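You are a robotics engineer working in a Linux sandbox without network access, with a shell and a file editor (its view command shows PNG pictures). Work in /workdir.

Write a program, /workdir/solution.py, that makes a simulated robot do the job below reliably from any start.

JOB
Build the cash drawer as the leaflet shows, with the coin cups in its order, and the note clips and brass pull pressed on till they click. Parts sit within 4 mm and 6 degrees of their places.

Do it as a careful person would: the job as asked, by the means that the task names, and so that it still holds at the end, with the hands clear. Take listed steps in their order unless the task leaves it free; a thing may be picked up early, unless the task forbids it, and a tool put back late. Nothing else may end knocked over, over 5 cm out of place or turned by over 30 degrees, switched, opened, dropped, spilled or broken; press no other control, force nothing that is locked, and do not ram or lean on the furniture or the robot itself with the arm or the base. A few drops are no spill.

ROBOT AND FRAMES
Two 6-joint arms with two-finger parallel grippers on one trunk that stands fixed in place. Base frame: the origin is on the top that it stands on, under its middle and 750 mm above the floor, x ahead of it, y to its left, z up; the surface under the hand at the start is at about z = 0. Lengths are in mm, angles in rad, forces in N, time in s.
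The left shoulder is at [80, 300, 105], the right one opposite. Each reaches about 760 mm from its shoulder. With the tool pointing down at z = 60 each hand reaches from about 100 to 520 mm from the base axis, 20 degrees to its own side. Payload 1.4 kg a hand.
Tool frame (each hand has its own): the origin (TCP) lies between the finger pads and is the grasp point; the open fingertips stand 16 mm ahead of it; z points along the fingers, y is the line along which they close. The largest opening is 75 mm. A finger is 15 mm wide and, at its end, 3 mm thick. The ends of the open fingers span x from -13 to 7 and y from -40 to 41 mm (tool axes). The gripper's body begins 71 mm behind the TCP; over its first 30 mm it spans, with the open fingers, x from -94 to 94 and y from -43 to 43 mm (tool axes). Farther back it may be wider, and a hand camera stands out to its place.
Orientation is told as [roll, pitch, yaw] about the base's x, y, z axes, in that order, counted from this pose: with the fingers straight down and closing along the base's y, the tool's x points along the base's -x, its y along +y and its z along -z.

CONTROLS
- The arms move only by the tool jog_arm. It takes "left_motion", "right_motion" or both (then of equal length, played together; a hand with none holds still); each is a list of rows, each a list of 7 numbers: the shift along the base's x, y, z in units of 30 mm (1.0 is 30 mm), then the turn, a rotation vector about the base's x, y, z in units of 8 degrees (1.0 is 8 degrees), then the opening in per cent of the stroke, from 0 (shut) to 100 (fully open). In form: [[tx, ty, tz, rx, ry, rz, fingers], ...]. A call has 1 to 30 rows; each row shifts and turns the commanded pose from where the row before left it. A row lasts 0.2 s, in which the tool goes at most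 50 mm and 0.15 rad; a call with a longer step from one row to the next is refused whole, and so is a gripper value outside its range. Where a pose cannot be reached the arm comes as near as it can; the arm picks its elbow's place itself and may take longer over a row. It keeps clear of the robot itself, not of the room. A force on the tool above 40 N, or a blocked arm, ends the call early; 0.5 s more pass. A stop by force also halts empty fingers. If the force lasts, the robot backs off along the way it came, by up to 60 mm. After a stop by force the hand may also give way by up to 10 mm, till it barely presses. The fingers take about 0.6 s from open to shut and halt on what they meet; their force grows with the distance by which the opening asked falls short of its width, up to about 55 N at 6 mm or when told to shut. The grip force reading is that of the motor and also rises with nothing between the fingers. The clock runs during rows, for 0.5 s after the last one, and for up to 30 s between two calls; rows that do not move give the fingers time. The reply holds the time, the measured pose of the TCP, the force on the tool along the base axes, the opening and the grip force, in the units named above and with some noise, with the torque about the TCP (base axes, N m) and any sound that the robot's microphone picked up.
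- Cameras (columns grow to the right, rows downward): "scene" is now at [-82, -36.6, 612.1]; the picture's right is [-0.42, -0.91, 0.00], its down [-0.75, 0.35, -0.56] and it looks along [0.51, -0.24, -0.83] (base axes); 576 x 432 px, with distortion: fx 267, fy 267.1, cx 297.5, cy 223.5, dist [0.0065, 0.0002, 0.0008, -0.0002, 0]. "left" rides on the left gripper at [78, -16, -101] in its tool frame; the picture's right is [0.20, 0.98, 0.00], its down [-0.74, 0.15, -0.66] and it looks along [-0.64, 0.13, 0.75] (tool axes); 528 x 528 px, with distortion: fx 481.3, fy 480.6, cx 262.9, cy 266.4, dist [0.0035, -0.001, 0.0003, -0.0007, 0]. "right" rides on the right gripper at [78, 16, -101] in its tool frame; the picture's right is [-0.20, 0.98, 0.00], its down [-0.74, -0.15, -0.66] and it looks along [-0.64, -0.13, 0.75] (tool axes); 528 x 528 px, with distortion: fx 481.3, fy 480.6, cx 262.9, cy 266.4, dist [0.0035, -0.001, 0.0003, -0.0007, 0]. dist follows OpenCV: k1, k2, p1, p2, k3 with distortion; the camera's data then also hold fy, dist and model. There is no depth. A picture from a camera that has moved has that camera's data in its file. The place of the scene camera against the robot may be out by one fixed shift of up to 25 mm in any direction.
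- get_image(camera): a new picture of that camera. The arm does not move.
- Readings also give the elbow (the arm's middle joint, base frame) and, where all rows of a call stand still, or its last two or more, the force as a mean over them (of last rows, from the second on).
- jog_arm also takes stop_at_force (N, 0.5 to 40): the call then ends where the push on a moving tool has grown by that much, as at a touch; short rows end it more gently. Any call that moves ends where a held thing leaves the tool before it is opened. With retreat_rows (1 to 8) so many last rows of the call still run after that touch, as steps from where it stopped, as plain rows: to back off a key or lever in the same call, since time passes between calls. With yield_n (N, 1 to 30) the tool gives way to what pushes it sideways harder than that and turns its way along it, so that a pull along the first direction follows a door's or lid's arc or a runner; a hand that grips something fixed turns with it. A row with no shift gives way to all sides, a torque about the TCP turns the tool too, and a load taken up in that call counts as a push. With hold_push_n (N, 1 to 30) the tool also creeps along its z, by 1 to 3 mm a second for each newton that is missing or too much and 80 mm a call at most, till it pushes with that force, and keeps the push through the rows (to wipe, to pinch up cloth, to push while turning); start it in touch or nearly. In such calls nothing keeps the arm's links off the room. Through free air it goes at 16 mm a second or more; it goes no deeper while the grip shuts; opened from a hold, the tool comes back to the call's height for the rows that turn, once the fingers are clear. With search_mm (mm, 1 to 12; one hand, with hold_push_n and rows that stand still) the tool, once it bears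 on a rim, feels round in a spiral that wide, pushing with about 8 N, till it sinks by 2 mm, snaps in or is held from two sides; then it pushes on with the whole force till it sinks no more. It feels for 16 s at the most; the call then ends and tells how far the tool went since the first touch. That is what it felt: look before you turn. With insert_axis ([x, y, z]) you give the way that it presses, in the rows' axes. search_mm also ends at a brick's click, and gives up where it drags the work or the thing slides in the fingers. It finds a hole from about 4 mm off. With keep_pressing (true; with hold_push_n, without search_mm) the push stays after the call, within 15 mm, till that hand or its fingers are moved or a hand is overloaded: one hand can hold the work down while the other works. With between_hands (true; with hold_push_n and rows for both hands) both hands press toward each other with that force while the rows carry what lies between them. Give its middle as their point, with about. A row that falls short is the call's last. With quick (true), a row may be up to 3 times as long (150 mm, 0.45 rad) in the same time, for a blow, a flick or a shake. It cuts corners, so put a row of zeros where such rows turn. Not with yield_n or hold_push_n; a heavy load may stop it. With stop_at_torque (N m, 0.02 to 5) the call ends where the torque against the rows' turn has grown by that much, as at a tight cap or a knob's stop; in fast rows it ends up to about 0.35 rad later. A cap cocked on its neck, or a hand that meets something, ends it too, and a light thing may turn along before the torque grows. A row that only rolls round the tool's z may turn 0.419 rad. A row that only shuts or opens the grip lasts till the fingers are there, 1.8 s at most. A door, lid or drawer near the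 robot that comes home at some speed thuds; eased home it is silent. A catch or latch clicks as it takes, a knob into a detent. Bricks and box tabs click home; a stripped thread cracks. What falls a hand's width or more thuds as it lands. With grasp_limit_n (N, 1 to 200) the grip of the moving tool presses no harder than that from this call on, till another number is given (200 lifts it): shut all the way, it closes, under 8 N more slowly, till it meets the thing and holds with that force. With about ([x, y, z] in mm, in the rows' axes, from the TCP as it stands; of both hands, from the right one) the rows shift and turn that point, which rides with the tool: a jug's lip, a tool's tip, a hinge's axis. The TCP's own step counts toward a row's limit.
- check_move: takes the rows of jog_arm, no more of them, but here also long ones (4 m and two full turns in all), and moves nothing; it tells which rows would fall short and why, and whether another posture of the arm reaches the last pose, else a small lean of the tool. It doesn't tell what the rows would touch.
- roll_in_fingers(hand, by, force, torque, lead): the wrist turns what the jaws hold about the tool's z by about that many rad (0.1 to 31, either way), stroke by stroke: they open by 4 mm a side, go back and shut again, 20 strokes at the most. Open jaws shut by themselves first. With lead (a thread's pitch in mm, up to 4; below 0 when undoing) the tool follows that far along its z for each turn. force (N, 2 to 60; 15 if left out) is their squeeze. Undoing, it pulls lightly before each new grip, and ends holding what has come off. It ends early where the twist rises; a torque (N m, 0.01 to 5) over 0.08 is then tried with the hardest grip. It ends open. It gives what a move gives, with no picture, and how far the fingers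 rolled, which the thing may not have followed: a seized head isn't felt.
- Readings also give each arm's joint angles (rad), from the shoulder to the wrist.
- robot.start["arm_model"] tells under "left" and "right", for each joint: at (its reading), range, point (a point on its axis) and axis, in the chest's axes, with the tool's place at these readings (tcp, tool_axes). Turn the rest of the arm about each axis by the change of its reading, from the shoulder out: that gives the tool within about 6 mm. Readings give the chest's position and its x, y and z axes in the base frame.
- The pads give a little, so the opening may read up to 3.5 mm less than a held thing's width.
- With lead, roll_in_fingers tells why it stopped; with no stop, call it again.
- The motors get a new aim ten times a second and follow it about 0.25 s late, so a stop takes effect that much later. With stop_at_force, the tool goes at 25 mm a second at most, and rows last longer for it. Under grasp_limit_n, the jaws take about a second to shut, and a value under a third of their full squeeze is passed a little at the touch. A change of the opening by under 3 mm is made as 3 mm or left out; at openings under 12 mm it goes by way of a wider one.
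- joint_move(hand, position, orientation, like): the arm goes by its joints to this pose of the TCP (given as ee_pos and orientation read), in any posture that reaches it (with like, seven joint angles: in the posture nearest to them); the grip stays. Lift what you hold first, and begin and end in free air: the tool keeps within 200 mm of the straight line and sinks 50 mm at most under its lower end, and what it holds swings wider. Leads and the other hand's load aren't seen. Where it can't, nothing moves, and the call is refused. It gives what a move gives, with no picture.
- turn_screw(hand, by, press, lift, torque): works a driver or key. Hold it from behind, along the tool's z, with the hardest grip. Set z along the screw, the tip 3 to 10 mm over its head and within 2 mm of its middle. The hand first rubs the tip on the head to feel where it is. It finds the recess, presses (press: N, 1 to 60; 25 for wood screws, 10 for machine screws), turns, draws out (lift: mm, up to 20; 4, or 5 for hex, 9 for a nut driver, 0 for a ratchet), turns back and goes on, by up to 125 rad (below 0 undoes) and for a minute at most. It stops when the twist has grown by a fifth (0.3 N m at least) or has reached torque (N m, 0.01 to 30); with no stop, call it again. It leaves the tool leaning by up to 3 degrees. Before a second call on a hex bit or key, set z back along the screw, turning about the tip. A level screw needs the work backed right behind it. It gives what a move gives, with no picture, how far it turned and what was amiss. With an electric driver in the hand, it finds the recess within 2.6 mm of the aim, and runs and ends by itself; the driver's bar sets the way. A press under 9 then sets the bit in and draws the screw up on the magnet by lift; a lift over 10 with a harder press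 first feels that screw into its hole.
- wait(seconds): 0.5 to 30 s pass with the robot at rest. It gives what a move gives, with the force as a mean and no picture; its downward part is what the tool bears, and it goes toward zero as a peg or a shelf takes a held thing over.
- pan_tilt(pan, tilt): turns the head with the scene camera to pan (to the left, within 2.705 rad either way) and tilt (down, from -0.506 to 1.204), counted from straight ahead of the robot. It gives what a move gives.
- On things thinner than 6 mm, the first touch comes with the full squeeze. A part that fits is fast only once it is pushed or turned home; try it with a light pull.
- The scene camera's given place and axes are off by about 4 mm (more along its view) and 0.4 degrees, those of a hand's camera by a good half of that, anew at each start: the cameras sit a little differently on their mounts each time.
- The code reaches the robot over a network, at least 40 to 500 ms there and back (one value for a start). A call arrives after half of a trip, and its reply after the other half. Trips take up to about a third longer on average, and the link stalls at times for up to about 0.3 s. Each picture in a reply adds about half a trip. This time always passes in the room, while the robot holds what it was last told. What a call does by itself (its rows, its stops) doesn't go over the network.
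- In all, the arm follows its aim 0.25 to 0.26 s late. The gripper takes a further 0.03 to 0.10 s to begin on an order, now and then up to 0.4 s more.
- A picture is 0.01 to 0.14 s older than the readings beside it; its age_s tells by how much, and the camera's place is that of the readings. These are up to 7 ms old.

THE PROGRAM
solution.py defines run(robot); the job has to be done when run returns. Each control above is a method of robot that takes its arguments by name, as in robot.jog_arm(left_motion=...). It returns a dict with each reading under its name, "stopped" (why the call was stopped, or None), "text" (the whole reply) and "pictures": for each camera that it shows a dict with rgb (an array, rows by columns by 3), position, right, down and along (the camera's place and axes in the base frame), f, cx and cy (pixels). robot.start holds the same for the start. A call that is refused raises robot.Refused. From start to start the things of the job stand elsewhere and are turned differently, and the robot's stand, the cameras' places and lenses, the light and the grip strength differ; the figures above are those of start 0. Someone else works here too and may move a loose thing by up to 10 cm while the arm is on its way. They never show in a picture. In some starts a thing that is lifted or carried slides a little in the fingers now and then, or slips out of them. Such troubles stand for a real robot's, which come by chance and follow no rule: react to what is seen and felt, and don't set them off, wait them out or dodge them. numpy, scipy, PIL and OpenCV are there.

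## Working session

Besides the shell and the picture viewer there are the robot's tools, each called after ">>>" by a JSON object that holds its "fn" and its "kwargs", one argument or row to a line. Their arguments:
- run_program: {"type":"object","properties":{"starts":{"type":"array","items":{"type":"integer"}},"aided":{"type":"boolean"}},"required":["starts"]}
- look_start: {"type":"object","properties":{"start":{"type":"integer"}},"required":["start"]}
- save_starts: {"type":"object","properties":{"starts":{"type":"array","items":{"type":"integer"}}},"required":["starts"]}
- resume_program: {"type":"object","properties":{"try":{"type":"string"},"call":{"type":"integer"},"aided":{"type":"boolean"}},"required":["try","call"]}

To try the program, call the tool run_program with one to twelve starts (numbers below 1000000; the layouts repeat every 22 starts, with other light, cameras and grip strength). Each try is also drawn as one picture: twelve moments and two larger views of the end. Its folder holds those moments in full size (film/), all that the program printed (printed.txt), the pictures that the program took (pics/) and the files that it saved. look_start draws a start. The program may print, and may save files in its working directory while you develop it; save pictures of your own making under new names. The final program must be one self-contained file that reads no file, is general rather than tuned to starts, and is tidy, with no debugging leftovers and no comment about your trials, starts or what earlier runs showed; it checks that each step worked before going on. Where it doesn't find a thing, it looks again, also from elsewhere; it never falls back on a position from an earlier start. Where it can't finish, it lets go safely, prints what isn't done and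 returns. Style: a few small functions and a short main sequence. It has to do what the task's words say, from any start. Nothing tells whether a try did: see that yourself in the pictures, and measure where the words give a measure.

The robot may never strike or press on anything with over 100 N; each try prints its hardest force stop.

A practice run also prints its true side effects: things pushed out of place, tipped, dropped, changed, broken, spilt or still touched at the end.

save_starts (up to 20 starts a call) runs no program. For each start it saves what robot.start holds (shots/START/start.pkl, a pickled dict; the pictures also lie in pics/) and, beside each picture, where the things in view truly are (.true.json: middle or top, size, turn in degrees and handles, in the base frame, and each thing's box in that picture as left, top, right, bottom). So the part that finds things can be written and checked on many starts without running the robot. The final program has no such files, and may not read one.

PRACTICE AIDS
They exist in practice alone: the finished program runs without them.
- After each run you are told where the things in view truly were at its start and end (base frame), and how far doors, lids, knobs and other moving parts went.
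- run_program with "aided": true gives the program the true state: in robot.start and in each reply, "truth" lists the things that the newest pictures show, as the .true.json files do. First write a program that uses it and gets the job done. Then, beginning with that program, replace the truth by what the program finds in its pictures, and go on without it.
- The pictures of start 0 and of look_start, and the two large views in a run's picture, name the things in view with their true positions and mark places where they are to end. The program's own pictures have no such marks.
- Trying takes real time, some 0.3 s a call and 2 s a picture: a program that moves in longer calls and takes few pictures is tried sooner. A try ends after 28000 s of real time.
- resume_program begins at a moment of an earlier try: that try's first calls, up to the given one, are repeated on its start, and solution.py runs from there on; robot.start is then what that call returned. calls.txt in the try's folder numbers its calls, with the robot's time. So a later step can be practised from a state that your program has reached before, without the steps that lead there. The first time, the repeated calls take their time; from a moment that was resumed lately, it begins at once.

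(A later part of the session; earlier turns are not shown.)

View /workdir/runs/002_start1/pics/000_scene.png

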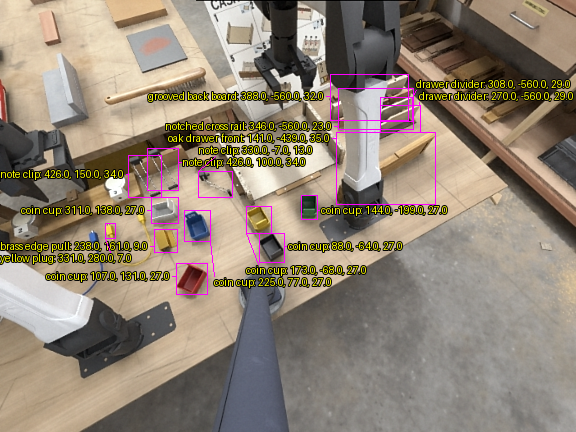

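```bash
cd /workdir; python3 -c "
import json
for s in range(20):
    d=json.load(open(f'shots/{s}/pics/000_scene.true.json'))
    print('---',s)
    out=[]
    for e in d['things']:
        out.append('%s %s y%d t%d'%(e['name'].split()[-1],[int(x) for x in e['centre']],e['yaw'],e['tilt']))
    print('; '.join(out))
"
python3 -c "
import cv2, scipy, numpy, PIL; print(cv2.__version__, scipy.__version__, numpy.__version__, PIL.__version__)
import importlib
for m in ['matplotlib','sklearn','torch','mujoco','skimage','numba']:
    try: importlib.import_module(m); print(m,'ok')
    except Exception as e: print(m,'no')
"; which gcc g++ cc
```

```text
--- 0
rail [346, -560, 23] y-90 t0; divider [270, -560, 29] y-90 t0; divider [308, -560, 29] y-90 t0; board [388, -560, 32] y-90 t0; front [440, -560, 41] y-90 t0; cup [95, 53, 27] y-154 t0; cup [310, 141, 27] y-92 t0; cup [320, 43, 27] y139 t0; cup [194, -11, 27] y-81 t0; cup [121, -109, 27] y-78 t0; cup [190, 93, 27] y108 t0; clip [426, 150, 34] y-90 t0; clip [426, 100, 34] y-90 t0; clip [426, 50, 34] y-90 t0; pull [455, -21, 9] y37 t0; plug [331, 280, 7] y-90 t90
--- 1
rail [346, -560, 23] y-90 t0; divider [270, -560, 29] y-90 t0; divider [308, -560, 29] y-90 t0; board [388, -560, 32] y-90 t0; front [141, -439, 35] y95 t0; cup [311, 138, 27] y168 t0; cup [173, -68, 27] y92 t0; cup [107, 131, 27] y-140 t0; cup [144, -199, 27] y61 t0; cup [225, 77, 27] y-93 t0; cup [88, -64, 27] y94 t0; clip [426, 150, 34] y-90 t0; clip [426, 100, 34] y-90 t0; clip [330, -7, 13] y86 t90; pull [238, 161, 9] y0 t0; plug [331, 280, 7] y-90 t90
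--- 2
rail [296, -510, 23] y-90 t0; divider [220, -510, 29] y-90 t0; divider [258, -510, 29] y-90 t0; board [338, -510, 32] y-90 t0; front [390, -510, 41] y-90 t0; cup [114, 41, 27] y51 t0; cup [181, 185, 27] y17 t0; cup [-13, 106, 27] y-19 t0; cup [69, -122, 27] y-69 t0; cup [282, 151, 27] y-31 t0; cup [240, 68, 27] y-87 t0; clip [376, 200, 34] y-90 t0; clip [376, 150, 34] y-90 t0; clip [349, 34, 13] y72 t90; pull [287, 258, 9] y177 t0; plug [290, 330, 7] y-93 t90
--- 3
rail [346, -360, 23] y-90 t0; divider [270, -360, 29] y-90 t0; divider [308, -360, 29] y-90 t0; board [388, -360, 32] y-90 t0; front [440, -360, 41] y-90 t0; cup [323, 330, 27] y-13 t0; cup [138, 175, 27] y38 t0; cup [110, -30, 27] y-17 t0; cup [201, 259, 27] y-103 t0; cup [455, 172, 27] y77 t0; cup [295, 215, 27] y-43 t0; clip [426, 350, 34] y-90 t0; clip [426, 300, 34] y-90 t0; clip [426, 250, 34] y-90 t0; pull [180, 91, 9] y29 t0; plug [331, 400, 7] y-90 t90
--- 4
rail [346, -360, 23] y-90 t0; divider [270, -360, 29] y-90 t0; divider [308, -360, 29] y-90 t0; board [388, -360, 32] y-90 t0; front [440, -360, 41] y-90 t0; cup [174, 155, 27] y152 t0; cup [232, 242, 27] y-35 t0; cup [368, 186, 27] y22 t0; cup [157, 255, 27] y13 t0; cup [120, -37, 27] y-75 t0; cup [152, -136, 27] y120 t0; clip [426, 350, 34] y-90 t0; clip [426, 300, 34] y-90 t0; clip [426, 250, 34] y-90 t0; pull [330, 257, 9] y165 t0; plug [331, 400, 7] y-90 t90
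--- 5
rail [346, -560, 23] y-90 t0; divider [270, -560, 29] y-90 t0; divider [308, -560, 29] y-90 t0; board [388, -560, 32] y-90 t0; front [440, -560, 41] y-90 t0; cup [62, 83, 27] y-1 t0; cup [229, 44, 27] y140 t0; cup [334, -9, 27] y-82 t0; cup [145, 42, 27] y-89 t0; cup [321, 95, 27] y-90 t0; cup [150, -155, 27] y6 t0; clip [426, 150, 34] y-90 t0; clip [426, 100, 34] y-90 t0; clip [426, 50, 34] y-90 t0; pull [409, -7, 23] y-90 t0; plug [331, 280, 7] y-90 t90
--- 6
rail [346, -460, 23] y-90 t0; divider [270, -460, 29] y-90 t0; divider [308, -460, 29] y-90 t0; board [388, -460, 32] y-90 t0; front [440, -460, 41] y-90 t0; cup [329, 237, 27] y-95 t0; cup [121, -117, 27] y5 t0; cup [191, -136, 27] y-175 t0; cup [190, 246, 27] y-63 t0; cup [147, 73, 27] y141 t0; cup [64, 143, 27] y180 t0; clip [239, 135, 13] y-179 t90; clip [426, 200, 34] y-90 t0; clip [426, 150, 34] y-90 t0; pull [409, 93, 23] y-90 t0; plug [331, 300, 7] y-90 t90
--- 7
rail [346, -260, 23] y-90 t0; divider [270, -260, 29] y-90 t0; divider [308, -260, 29] y-90 t0; board [388, -260, 32] y-90 t0; front [440, -260, 41] y-90 t0; cup [258, 314, 27] y21 t0; cup [328, 415, 27] y-93 t0; cup [336, 309, 27] y18 t0; cup [140, 73, 27] y14 t0; cup [186, 465, 27] y-59 t0; cup [451, 286, 27] y13 t0; clip [426, 450, 34] y-90 t0; clip [426, 400, 34] y-90 t0; clip [426, 350, 34] y-90 t0; pull [173, 167, 9] y1 t0; brush [610, 310, 120] y-90 t0
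--- 8
rail [346, -510, 23] y-90 t0; divider [270, -510, 29] y-90 t0; divider [308, -510, 29] y-90 t0; board [388, -510, 32] y-90 t0; front [440, -510, 41] y-90 t0; cup [245, 202, 27] y-26 t0; cup [67, -90, 27] y28 t0; cup [292, 47, 27] y-84 t0; cup [190, 51, 27] y-116 t0; cup [318, 121, 27] y10 t0; cup [160, -40, 27] y150 t0; clip [135, 160, 13] y156 t90; clip [426, 150, 34] y-90 t0; clip [426, 100, 34] y-90 t0; pull [409, 43, 23] y-90 t0; plug [331, 330, 7] y-90 t90
--- 9
rail [346, -560, 23] y-90 t0; divider [270, -560, 29] y-90 t0; divider [308, -560, 29] y-90 t0; board [388, -560, 32] y-90 t0; front [440, -560, 41] y-90 t0; cup [331, 141, 27] y-34 t0; cup [151, 82, 27] y-2 t0; cup [342, -7, 27] y-2 t0; cup [235, 136, 27] y40 t0; cup [262, 53, 27] y-103 t0; cup [164, -207, 27] y-122 t0; clip [426, 150, 34] y-90 t0; clip [426, 100, 34] y-90 t0; clip [426, 50, 34] y-90 t0; pull [167, -25, 9] y-155 t0; plug [331, 280, 7] y-90 t90
--- 10
rail [346, -510, 23] y-90 t0; divider [270, -510, 29] y-90 t0; divider [308, -510, 29] y-90 t0; board [388, -510, 32] y-90 t0; front [440, -510, 41] y-90 t0; cup [320, 203, 27] y-93 t0; cup [297, 45, 27] y96 t0; cup [158, -254, 27] y-140 t0; cup [71, 112, 27] y40 t0; cup [118, -139, 27] y-31 t0; cup [151, -50, 27] y140 t0; clip [426, 200, 34] y-90 t0; clip [426, 150, 34] y-90 t0; clip [426, 100, 34] y-90 t0; pull [255, 118, 9] y-32 t0; plug [331, 330, 7] y-90 t90
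--- 11
rail [346, -560, 23] y-90 t0; divider [270, -560, 29] y-90 t0; divider [308, -560, 29] y-90 t0; board [388, -560, 32] y-90 t0; front [440, -560, 41] y-90 t0; cup [332, 127, 27] y-116 t0; cup [231, -8, 27] y-26 t0; cup [165, -136, 27] y60 t0; cup [32, -95, 27] y46 t0; cup [126, 3, 27] y-119 t0; cup [325, 7, 27] y-107 t0; clip [442, 164, 33] y-11 t1; clip [205, 108, 13] y151 t90; clip [426, 50, 34] y-90 t0; pull [409, -7, 23] y-90 t0; plug [331, 280, 7] y-90 t90
--- 12
rail [346, -610, 23] y-90 t0; divider [270, -610, 29] y-90 t0; divider [308, -610, 29] y-90 t0; board [388, -610, 32] y-90 t0; front [440, -610, 41] y-90 t0; cup [244, 57, 27] y-100 t0; cup [156, -45, 27] y170 t0; cup [257, -37, 27] y142 t0; cup [172, -168, 27] y108 t0; cup [68, 85, 27] y-143 t0; cup [141, 114, 27] y-5 t0; clip [426, 100, 34] y-90 t0; clip [426, 50, 34] y-90 t0; clip [426, 0, 34] y-90 t0; pull [457, -68, 9] y-148 t0; case [339, -265, 30] y-90 t0
--- 13
rail [346, -610, 23] y-90 t0; divider [270, -610, 29] y-90 t0; divider [308, -610, 29] y-90 t0; board [388, -610, 32] y-90 t0; front [440, -610, 41] y-90 t0; cup [320, 99, 27] y84 t0; cup [160, 162, 27] y9 t0; cup [319, -51, 27] y-88 t0; cup [87, -80, 27] y108 t0; cup [190, -29, 27] y-43 t0; cup [159, -256, 27] y-93 t0; clip [426, 100, 34] y-90 t0; clip [426, 50, 34] y-90 t0; clip [426, 0, 34] y-90 t0; pull [384, -77, 15] y-87 t14; case [339, -265, 30] y-90 t0
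--- 14
rail [346, -560, 23] y-90 t0; divider [270, -560, 29] y-90 t0; divider [308, -560, 29] y-90 t0; board [388, -560, 32] y-90 t0; front [440, -560, 41] y-90 t0; cup [96, 94, 27] y99 t0; cup [107, -14, 27] y-43 t0; cup [321, -9, 27] y-89 t0; cup [293, 146, 27] y99 t0; cup [123, -176, 27] y33 t0; cup [197, 16, 27] y-78 t0; clip [426, 150, 34] y-90 t0; clip [421, 30, 13] y23 t90; clip [303, 62, 13] y107 t90; pull [363, 223, 14] y53 t11; plug [331, 280, 7] y-90 t90
--- 15
rail [346, -510, 23] y-90 t0; divider [270, -510, 29] y-90 t0; divider [308, -510, 29] y-90 t0; board [388, -510, 32] y-90 t0; front [440, -510, 41] y-90 t0; cup [264, 196, 27] y6 t0; cup [231, 87, 27] y50 t0; cup [148, -251, 27] y-73 t0; cup [143, 49, 27] y108 t0; cup [324, 113, 27] y-66 t0; cup [135, -87, 27] y2 t0; clip [426, 200, 34] y-90 t0; clip [426, 150, 34] y-90 t0; clip [426, 100, 34] y-90 t0; pull [409, 43, 23] y-90 t0; plug [331, 330, 7] y-90 t90
--- 16
rail [346, -460, 23] y-90 t0; divider [270, -460, 29] y-90 t0; divider [308, -460, 29] y-90 t0; board [388, -460, 32] y-90 t0; front [440, -460, 41] y-90 t0; cup [38, 132, 27] y-76 t0; cup [221, 215, 27] y36 t0; cup [242, 125, 27] y-4 t0; cup [151, -46, 27] y-59 t0; cup [311, 173, 27] y-89 t0; cup [125, 108, 27] y24 t0; clip [426, 250, 34] y-90 t0; clip [426, 200, 34] y-90 t0; clip [426, 150, 34] y-90 t0; pull [409, 93, 23] y-90 t0; plug [331, 300, 7] y-90 t90
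--- 17
rail [346, -510, 23] y-90 t0; divider [270, -510, 29] y-90 t0; divider [308, -510, 29] y-90 t0; board [388, -510, 32] y-90 t0; front [440, -510, 41] y-90 t0; cup [115, -7, 27] y63 t0; cup [120, -159, 27] y66 t0; cup [275, 37, 27] y65 t0; cup [42, 100, 27] y28 t0; cup [123, 140, 27] y-8 t0; cup [205, 121, 27] y-130 t0; clip [426, 200, 34] y-90 t0; clip [426, 150, 34] y-90 t0; clip [426, 100, 34] y-90 t0; pull [497, -139, 9] y-3 t0; plug [331, 330, 7] y-90 t90
--- 18
rail [346, -560, 23] y-90 t0; divider [270, -560, 29] y-90 t0; divider [308, -560, 29] y-90 t0; board [388, -560, 32] y-90 t0; front [440, -560, 41] y-90 t0; cup [312, 105, 27] y-48 t0; cup [157, 166, 27] y-93 t0; cup [336, -12, 27] y-93 t0; cup [159, -307, 27] y-127 t0; cup [256, 8, 27] y179 t0; cup [94, 46, 27] y-166 t0; clip [398, 50, 13] y94 t90; clip [438, 145, 35] y-38 t6; clip [112, -131, 13] y172 t90; pull [409, -7, 23] y-90 t0; plug [331, 280, 7] y-90 t90
--- 19
rail [346, -560, 23] y-90 t0; divider [270, -560, 29] y-90 t0; divider [308, -560, 29] y-90 t0; board [388, -560, 32] y-90 t0; front [440, -560, 41] y-90 t0; cup [270, 148, 27] y-109 t0; cup [93, -65, 27] y140 t0; cup [267, -15, 27] y25 t0; cup [155, -232, 27] y103 t0; cup [267, 58, 27] y-96 t0; cup [138, 27, 27] y154 t0; clip [426, 150, 34] y-90 t0; clip [426, 100, 34] y-90 t0; clip [426, 50, 34] y-90 t0; pull [409, -7, 23] y-90 t0; plug [331, 280, 7] y-90 t90
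4.12.0 1.16.1 2.3.5 12.3.0
matplotlib no
sklearn no
torch no
mujoco ok
skimage no
numba nowhich: no gcc in (/usr/local/sbin:/usr/local/bin:/usr/sbin:/usr/bin:/sbin:/bin)
which: no g++ in (/usr/local/sbin:/usr/local/bin:/usr/sbin:/usr/bin:/sbin:/bin)
which: no cc in (/usr/local/sbin:/usr/local/bin:/usr/sbin:/usr/bin:/sbin:/bin)
```

```bash
cd /workdir; mkdir -p tmp; python3 -c "
from PIL import Image
import pickle
for k in range(2):
    W=Image.new('RGB',(576*3,432*2))
    for i in range(6):
        s=k*6+i
        d=pickle.load(open(f'shots/{s}/start.pkl','rb'))
        W.paste(Image.fromarray(d['pictures']['scene']['rgb']),((i%3)*576,(i//3)*432))
    W.save(f'tmp/m{k}.png')
"
```

```text
(no output)
```

View /workdir/tmp/m0.png

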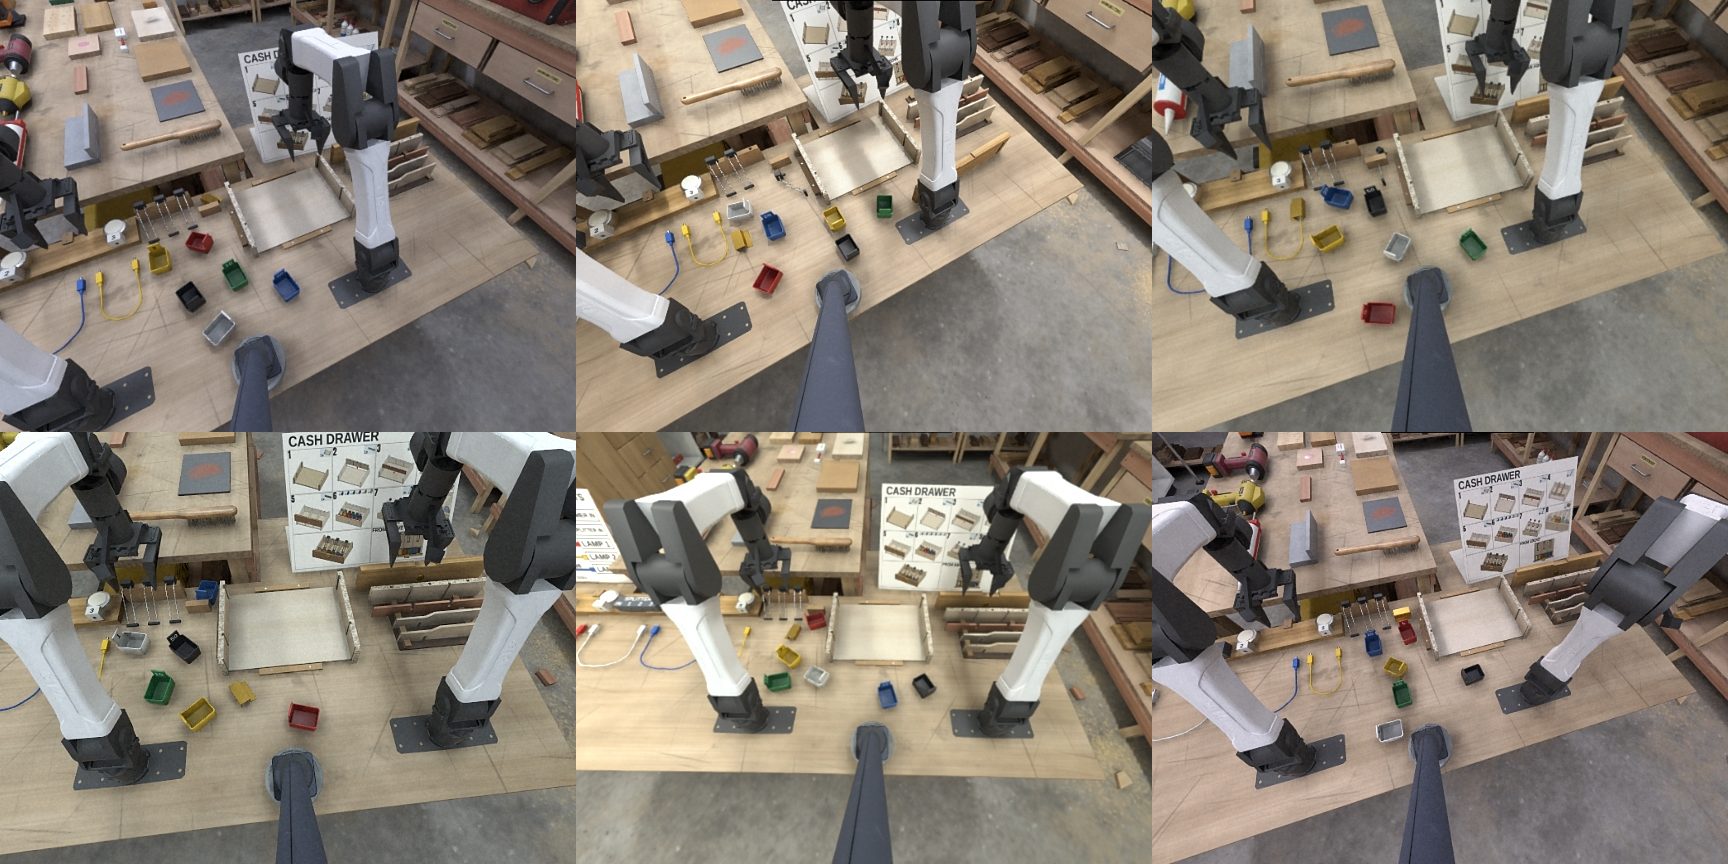

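```bash
cd /workdir; cat > solution.py <<'EOF'
import numpy as np, pickle, os
from scipy.spatial.transform import Rotation as Rot
R0=np.diag([-1.,1,-1])
def pose(r,h):
    return np.array(r[h+'_ee_pos']), Rot.from_euler('xyz',r[h+'_orientation']).as_matrix()
def run(robot):
    print(os.getcwd(), os.listdir('.'), os.path.exists('/workdir/start0'))
    print([k for k in robot.start.keys()])
    print(robot.start['truth'])
    print([m for m in dir(robot) if not m.startswith('_')])
    st={'r':robot.start}
    def go(h,p,e,g=100):
        p0,Rm=pose(st['r'],h)
        d=np.array(p)-p0
        rv=(Rot.from_euler('xyz',e)*Rot.from_matrix(Rm).inv()).as_rotvec()
        n=int(max(2,np.ceil(np.linalg.norm(d)/25),np.ceil(np.linalg.norm(rv)/0.1)))
        rows=[list(d/n/30)+list(np.degrees(rv)/n/8)+[g]]*n
        r=robot.jog_arm(**{h+'_motion':rows})
        st['r']=r
        print(p,e,'->',r[h+'_ee_pos'],r[h+'_orientation'],r['stopped'],list(r['pictures'].keys()),r['time_s'])
        return r
    r=go('right',[380,-200,230],[0,-0.5,0])
    print(r['text'])
    r=robot.get_image(camera='right'); print(r.keys()); print(r['text'])
    go('right',[450,-150,200],[0,-0.6,0]); robot.get_image(camera='right')
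    go('right',[450,-280,200],[0,-0.6,0]); robot.get_image(camera='right')
    go('right',[450,-280,120],[0,-0.6,0]); robot.get_image(camera='right')
    go('right',[450,-150,120],[0,-0.6,0]); robot.get_image(camera='right')
    go('right',[300,-30,200],[0,0.3,0]); robot.get_image(camera='right')
    go('right',[300,-360,200],[0,0.3,0]); robot.get_image(camera='right')
EOF
```

```text
(no output)
```

>>> {"fn": "run_program", "kwargs": {
  "starts": [3],
  "aided": true
}}

```text
start 3: the program ran to its end; ended at 11 s after 14 calls; force stops 0; side effects: none; picture: runs/003_start3/film.png
truly, at the start (base frame, mm): notched cross rail middle [346.0, -360.0, 23.0], turned -90.0 degrees; drawer divider middle [270.0, -360.0, 29.0], turned -90.0 degrees; drawer divider middle [308.0, -360.0, 29.0], turned -90.0 degrees; grooved back board middle [388.0, -360.0, 32.0], turned -90.0 degrees; oak drawer front middle [440.0, -360.0, 41.0], turned -90.0 degrees; coin cup middle [323.0, 330.0, 27.0], turned -13.0 degrees; coin cup middle [138.0, 175.0, 27.0], turned 38.0 degrees; coin cup middle [110.0, -30.0, 27.0], turned -17.0 degrees; coin cup middle [201.0, 259.0, 27.0], turned -103.0 degrees; coin cup middle [455.0, 172.0, 27.0], turned 77.0 degrees; coin cup middle [295.0, 215.0, 27.0], turned -43.0 degrees; note clip middle [426.0, 350.0, 34.0], turned -90.0 degrees; note clip middle [426.0, 300.0, 34.0], turned -90.0 degrees; note clip middle [426.0, 250.0, 34.0], turned -90.0 degrees; brass edge pull middle [180.0, 91.0, 9.0], turned 29.0 degrees; yellow plug middle [331.0, 400.0, 7.0], turned -90.0 degrees
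truly, at the end (base frame, mm): notched cross rail middle [346.0, -360.0, 23.0], turned -90.0 degrees; drawer divider middle [270.0, -360.0, 29.0], turned -90.0 degrees; drawer divider middle [308.0, -360.0, 29.0], turned -90.0 degrees; grooved back board middle [388.0, -360.0, 32.0], turned -90.0 degrees; oak drawer front middle [440.0, -360.0, 41.0], turned -90.0 degrees; coin cup middle [323.0, 330.0, 27.0], turned -13.0 degrees; coin cup middle [138.0, 175.0, 27.0], turned 38.0 degrees; coin cup middle [110.0, -30.0, 27.0], turned -17.0 degrees; coin cup middle [201.0, 259.0, 27.0], turned -103.0 degrees; coin cup middle [455.0, 172.0, 27.0], turned 77.0 degrees; coin cup middle [295.0, 215.0, 27.0], turned -43.0 degrees; note clip middle [426.0, 350.0, 34.0], turned -90.0 degrees; note clip middle [426.0, 300.0, 34.0], turned -90.0 degrees; note clip middle [426.0, 250.0, 34.0], turned -90.0 degrees; brass edge pull middle [180.0, 91.0, 9.0], turned 29.0 degrees; yellow plug middle [331.0, 400.0, 7.0], turned -90.0 degrees
0, 'foot_top_z': [0.0, 54.0]}, {'name': 'coin cup', 'centre': [455.0, 172.0, 27.0], 'size': [42.0, 56.0, 54.0], 'yaw': 77.0, 'tilt': 0, 'foot_top_z': [0.0, 54.0]}, {'name': 'coin cup', 'centre': [295.0, 215.0, 27.0], 'size': [42.0, 56.0, 54.0], 'yaw': -43.0, 'tilt': 0, 'foot_top_z': [0.0, 54.0]}, {'name': 'note clip', 'centre': [426.0, 350.0, 34.0], 'size': [26.0, 92.0, 68.0], 'yaw': -90.0, 'tilt': 0, 'foot_top_z': [0.0, 68.0]}, {'name': 'note clip', 'centre': [426.0, 300.0, 34.0], 'size': [26.0, 92.0, 68.0], 'yaw': -90.0, 'tilt': 0, 'foot_top_z': [0.0, 68.0]}, {'name': 'note clip', 'centre': [426.0, 250.0, 34.0], 'size': [26.0, 92.0, 68.0], 'yaw': -90.0, 'tilt': 0, 'foot_top_z': [0.0, 68.0]}, {'name': 'brass edge pull', 'centre': [180.0, 91.0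, 9.0], 'size': [50.0, 36.0, 18.0], 'yaw': 29.0, 'tilt': 0, 'foot_top_z': [0.0, 19.0]}, {'name': 'yellow plug', 'centre': [331.0, 400.0, 7.0], 'size': [14.0, 13.0, 46.0], 'yaw': -90.0, 'tilt': 90, 'foot_top_z': [0.0, 13.0]}]
['Refused', 'start']
[380, -200, 230] [0, -0.5, 0] -> [376.4, -198.7, 225.0] [0.007, -0.464, 0.025] None [] 1.8
time_s: 1.8
left_ee_pos: [398.5, 294.4, 120.7]
left_orientation: [-0.012, 0.009, 0.003]
left_wrist_force: [-0.7, -0.3, 0.5]
left_moment: [0.0, 0.02, 0.01]
left_grip_width: 75.0
left_finger_force: 0.0
left_joint angles: [0.009, 0.442, 0.0, 1.302, 1.407, 1.559, 0.012]
left_elbow: [193.0, 299.1, 344.2]
right_ee_pos: [376.4, -198.7, 225.0]
right_orientation: [0.007, -0.464, 0.025]
right_wrist_force: [1.9, 0.2, 1.0]
right_moment: [-0.01, 0.09, 0.09]
right_grip_width: 75.0
right_finger_force: 0.2
right_joint angles: [0.339, 0.044, 0.0, 1.396, 1.257, 1.702, 0.283]
right_elbow: [90.1, -290.0, 369.0]
right joints allow a turn about the tool's z of: [1.745, -2.443]
chest position: [0.0, 0.1, 105.1]
chest axes: [[1.0, 0.0, 0.0], [0.0, 1.0, 0.0], [0.0, 0.0, 1.0]]
head pan, tilt: [-0.106, 1.044]
dict_keys(['stopped', 'text', 'taken', 'truth', 'pictures'])
taken
[450, -150, 200] [0, -0.6, 0] -> [442.4, -154.9, 197.7] [-0.017, -0.593, -0.002] None [] 3.2
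[450, -280, 200] [0, -0.6, 0] -> [462.5, -278.3, 203.7] [0.002, -0.621, -0.051] None [] 5.0
[450, -280, 120] [0, -0.6, 0] -> [443.4, -276.6, 117.0] [0.005, -0.574, 0.016] None [] 6.4
[450, -150, 120] [0, -0.6, 0] -> [453.4, -150.0, 128.2] [0.016, -0.653, 0.03] None [] 8.3
[300, -30, 200] [0, 0.3, 0] -> [374.4, -87.3, 167.6] [-0.011, -0.155, 0.011] None [] 10.2
[300, -360, 200] [0, 0.3, 0] -> [366.2, -118.1, 163.3] [-0.017, -0.082, -0.021] None [] 11.2
```

```bash
cd /workdir; ls -R runs/003_start3 | head -60; cat runs/003_start3/calls.txt | cut -c1-300; head -c 600 runs/003_start3/printed.txt
python3 -c "
from PIL import Image
import glob
fs=sorted(glob.glob('runs/003_start3/pics/*right.png'))
print(fs)
W=Image.new('RGB',(528*4,528*2))
for i,f in enumerate(fs[:8]): W.paste(Image.open(f).rotate(180),((i%4)*528,(i//4)*528))
W.save('tmp/a.png')"
```

```text
runs/003_start3:
calls.txt
film
film.png
pics
printed.txt
solution.py

runs/003_start3/film:
00_0s.png
01_0s.png
02_5s.png
03_5s.png
04_5s.png
05_5s.png
06_10s.png
07_10s.png
08_10s.png
09_10s.png
10_11s.png
11_11s.png

runs/003_start3/pics:
000_left.json
000_left.png
000_right.json
000_right.png
000_scene.json
000_scene.png
002_right.json
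002_right.png
004_right.json
004_right.png
006_right.json
006_right.png
009_right.json
009_right.png
011_right.json
011_right.png
014_right.json
014_right.png
016_right.json
016_right.png
1 1.8 s jog_arm
2 1.8 s get_image
3 3.2 s jog_arm
4 3.2 s get_image
5 5.0 s jog_arm
6 5.0 s get_image
7 6.4 s jog_arm
8 6.5 s get_image
9 8.3 s jog_arm
10 8.4 s get_image
11 10.2 s jog_arm
12 10.2 s get_image
13 11.2 s jog_arm
14 11.2 s get_image
/workdir/runs/003_start3 ['.link', 'solution.py', 'printed.txt', 'pics'] True
['stopped', 'text', 'time_s', 'left_ee_pos', 'left_orientation', 'left_wrist_force', 'left_moment', 'left_grip_width', 'left_finger_force', 'left_joint angles', 'left_elbow', 'right_ee_pos', 'right_orientation', 'right_wrist_force', 'right_moment', 'right_grip_width', 'right_finger_force', 'right_joint angles', 'right_elbow', 'chest position', 'chest axes', 'head pan, tilt', 'truth', 'pictures', 'arm_model']
[{'name': 'notched cross rail', 'centre': [346.0, -360.0, 23.0], 'size': [278.0, 6.0, 34.0], 'yaw': -90.0, 'ti['runs/003_start3/pics/000_right.png', 'runs/003_start3/pics/002_right.png', 'runs/003_start3/pics/004_right.png', 'runs/003_start3/pics/006_right.png', 'runs/003_start3/pics/009_right.png', 'runs/003_start3/pics/011_right.png', 'runs/003_start3/pics/014_right.png', 'runs/003_start3/pics/016_right.png']
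```

View /workdir/tmp/a.png

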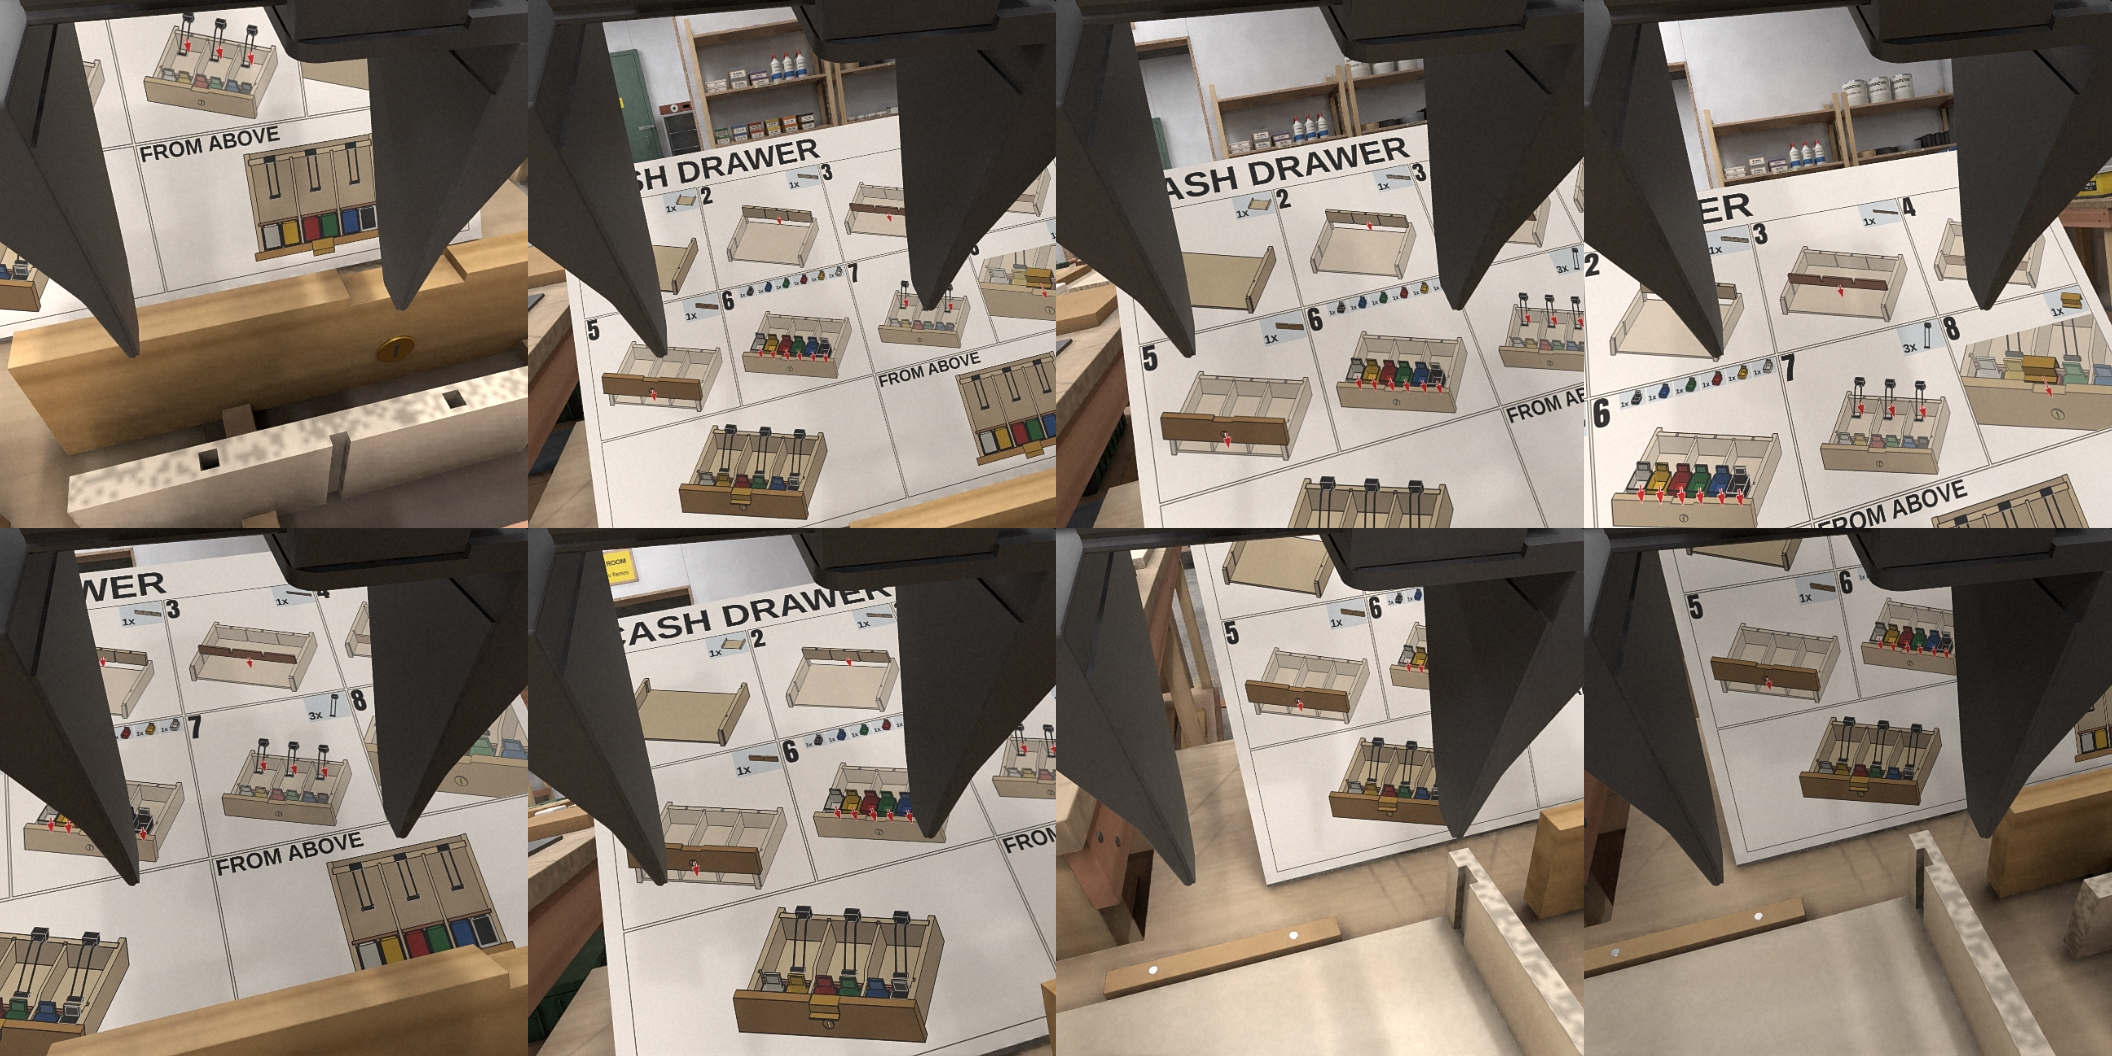

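```bash
cd /workdir; python3 -c "
from PIL import Image
W=Image.new('RGB',(1800,1200))
a=Image.open('runs/003_start3/pics/000_right.png').rotate(180).crop((130,0,430,300)).resize((900,900),Image.LANCZOS)
W.paste(a,(0,0))
a=Image.open('runs/003_start3/pics/011_right.png').rotate(180).crop((150,230,450,528)).resize((900,900),Image.LANCZOS)
W.paste(a,(900,0))
W.crop((0,0,1800,900)).save('tmp/a.png')
"
cat > kin.py <<'EOF'
import numpy as np, pickle
from scipy.spatial.transform import Rotation as Rot
class Arm:
    def __init__(s,m,chest=(0,0,105)):
        s.idx=[0,1,3,4,5,6]
        s.at=np.array(m['at'])[s.idx]; s.rng=np.array(m['range'])[s.idx]
        s.pt=np.array(m['point'])[s.idx]+chest; s.ax=np.array(m['axis'])[s.idx]
        s.ax/=np.linalg.norm(s.ax,axis=1)[:,None]
        s.tcp=np.array(m['tcp'])+chest; s.R=np.array(m['tool_axes']).T
    def fk(s,q,jac=False):
        R=np.eye(3);t=np.zeros(3);A=[];P=[]
        for i in range(6):
            A.append(R@s.ax[i]);P.append(R@s.pt[i]+t)
            Ri=Rot.from_rotvec(s.ax[i]*(q[i]-s.at[i])).as_matrix()
            t=R@(s.pt[i]-Ri@s.pt[i])+t;R=R@Ri
        p=R@s.tcp+t
        if jac:
            J=np.array([np.r_[np.cross(a,p-c),a] for a,c in zip(A,P)]).T
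            return p,R@s.R,J,P
        return p,R@s.R
    def ik(s,p,R,q=None,clip=True):
        q=(s.at if q is None else q).copy()
        for _ in range(60):
            p0,R1,J,_=s.fk(q,True)
            e=np.r_[p-p0,Rot.from_matrix(R@R1.T).as_rotvec()*200]
            if np.linalg.norm(e)<0.05: break
            J[3:]*=200
            dq=np.linalg.solve(J.T@J+25*np.eye(6),J.T@e)
            q+=dq*min(1,0.4/np.abs(dq).max())
            if clip:q=np.clip(q,s.rng[:,0],s.rng[:,1])
        return q,np.linalg.norm(e)
R0=np.diag([-1.,1,-1])
def E(r,p,y): return Rot.from_euler('xyz',[r,p,y]).as_matrix()@R0
if __name__=='__main__':
    d=pickle.load(open('shots/0/start.pkl','rb'))
    a=Arm(d['arm_model']['right'])
    print(a.fk(np.array([0.339, 0.044, 1.396, 1.257, 1.702, 0.283])))
    print(E(0.007, -0.464, 0.025))
    np.set_printoptions(precision=2,suppress=True)
    print('wrist pitch joint for tool down; rows z, cols r (from joint-1 axis)')
    rs=[100,140,180,220,260,300,340,380,420,460,500,540]
    print('   ',rs)
    for z in [0,20,40,60,80,100,120,140,160,180,200]:
        o=[]
        for r in rs:
            q,e=a.ik(np.array([60+r,-300,z]),E(0,0,0),clip=False)
            o.append('%5.2f%s'%(q[3],' ' if (e<1 and (q>=a.rng[:,0]).all() and (q<=a.rng[:,1]).all()) else '*'))
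        print('%3d'%z,' '.join(o))
EOF
python3 kin.py
```

```text
(array([ 376.2489712 , -198.66061543,  224.95895699]), array([[-0.89481826, -0.02793693,  0.44556508],
       [-0.02206394,  0.99958138,  0.01836256],
       [-0.44583944,  0.00663329, -0.89510632]]))
[[-0.8939901  -0.02812848  0.44720297]
 [-0.02235441  0.99958472  0.01818453]
 [-0.44752876  0.00625984 -0.89424763]]
wrist pitch joint for tool down; rows z, cols r (from joint-1 axis)
    [100, 140, 180, 220, 260, 300, 340, 380, 420, 460, 500, 540]
  0  0.89   0.82   0.80   0.80   0.83   0.88   0.95   1.04   1.16   1.37   1.38*  1.40*
 20  1.00   0.92   0.89   0.89   0.91   0.95   1.02   1.11   1.23   1.46   1.45*  1.45*
 40  1.09   1.02   0.98   0.97   0.99   1.03   1.09   1.18   1.31   1.60*  1.51*  1.49*
 60  1.18   1.11   1.07   1.05   1.07   1.10   1.16   1.25   1.39   1.57*  1.55*  1.52*
 80  1.27   1.19   1.15   1.14   1.15   1.18   1.24   1.33   1.48   1.62*  1.58*  1.55*
100  1.35   1.28   1.23   1.22   1.22   1.26   1.31   1.41   1.58*  1.65*  1.62*  1.58*
120  1.43   1.36   1.31   1.30   1.30   1.34   1.40   1.50   1.72*  1.68*  1.65*  1.61*
140  1.50   1.43   1.39   1.38   1.38   1.42   1.48   1.59*  1.76*  1.72*  1.67*  1.64*
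160  1.57*  1.51   1.47   1.45   1.46   1.50   1.57*  1.71*  1.79*  1.74*  1.70*  1.66*
180  1.64*  1.59*  1.55*  1.54   1.55*  1.59*  1.67*  1.87*  1.82*  1.77*  1.73*  1.69*
200  1.72*  1.66*  1.63*  1.62*  1.63*  1.68*  1.78*  1.86*  1.85*  1.80*  1.76*  1.72*
```

View /workdir/tmp/a.png

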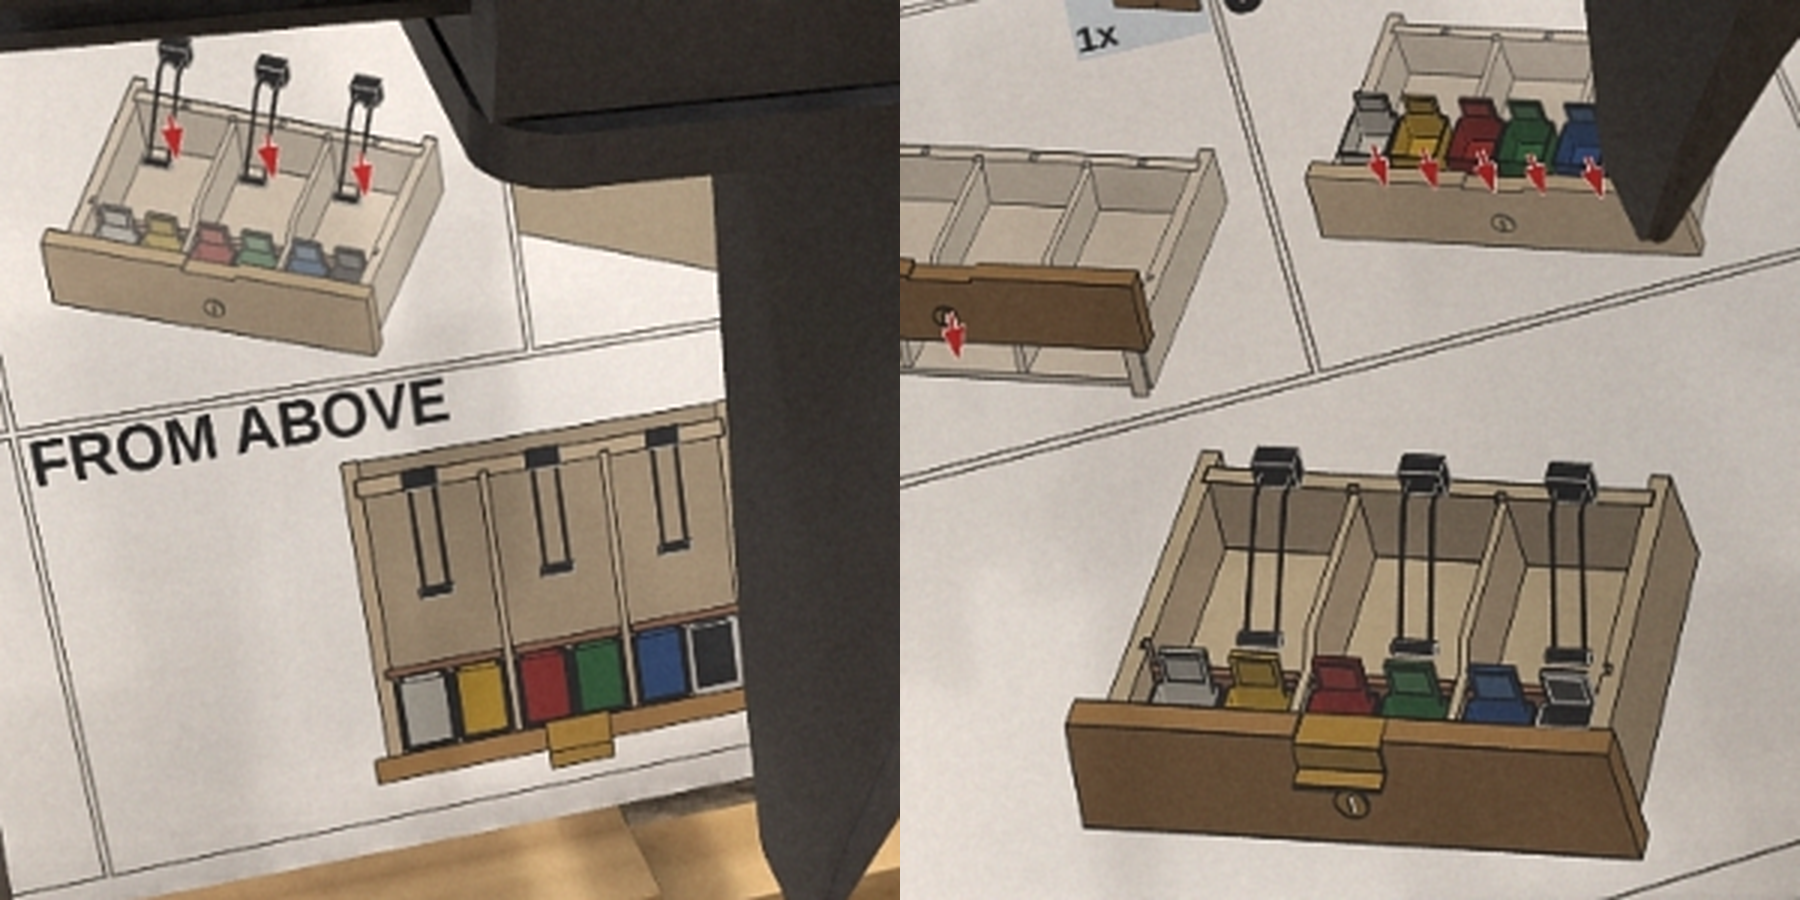

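```bash
cd /workdir; cat > solution.py <<'EOF'
import sys; sys.path.insert(0,'/workdir')
from kin import *
import pickle
def run(robot):
    h='right'
    a=Arm(robot.start['arm_model'][h])
    log=[]
    def rd(r): return np.array(r[h+'_joint angles'])[a.idx]
    for P,e in [([330,-200,110],[0,0,0]),([300,-30,110],[0,0,1.57])]:
        r=robot.joint_move(hand=h,position=P,orientation=e)
        print(r['text'])
        p,R=np.array(P,float),E(*e)
        q0,_=a.ik(p,R,rd(r))
        print(q0,rd(r)-q0)
        seq=list(np.arange(0,0.051,0.005))+list(np.arange(0.045,-0.051,-0.005))+list(np.arange(-0.045,0.031,0.005))+[0.03,0.03,-0.03,0.025,-0.02,0.015,-0.01,0.005,0]
        for s in seq:
            q=q0+s*np.array([1,1,1,1,1,1])
            p1,R1=a.fk(q)
            row=list((p1-p)/30)+list(np.degrees(Rot.from_matrix(R1@R.T).as_rotvec())/8)+[100]
            n=1 if np.linalg.norm(p1-p)<15 else 3
            row=[x/n for x in row[:6]]+[100]
            r=robot.jog_arm(**{h+'_motion':[row]*n})
            p,R=p1,R1
            print('%.3f'%s,np.round((rd(r)-q0)*1000).astype(int),np.round((rd(r)-q)*1000).astype(int),r[h+'_wrist_force'],r['time_s'],r['stopped'])
            log.append((q,r))
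        r=robot.wait(seconds=3)
        print('wait',np.round((rd(r)-q0)*1000).astype(int),r[h+'_wrist_force'])
EOF
```

```text
(no output)
```

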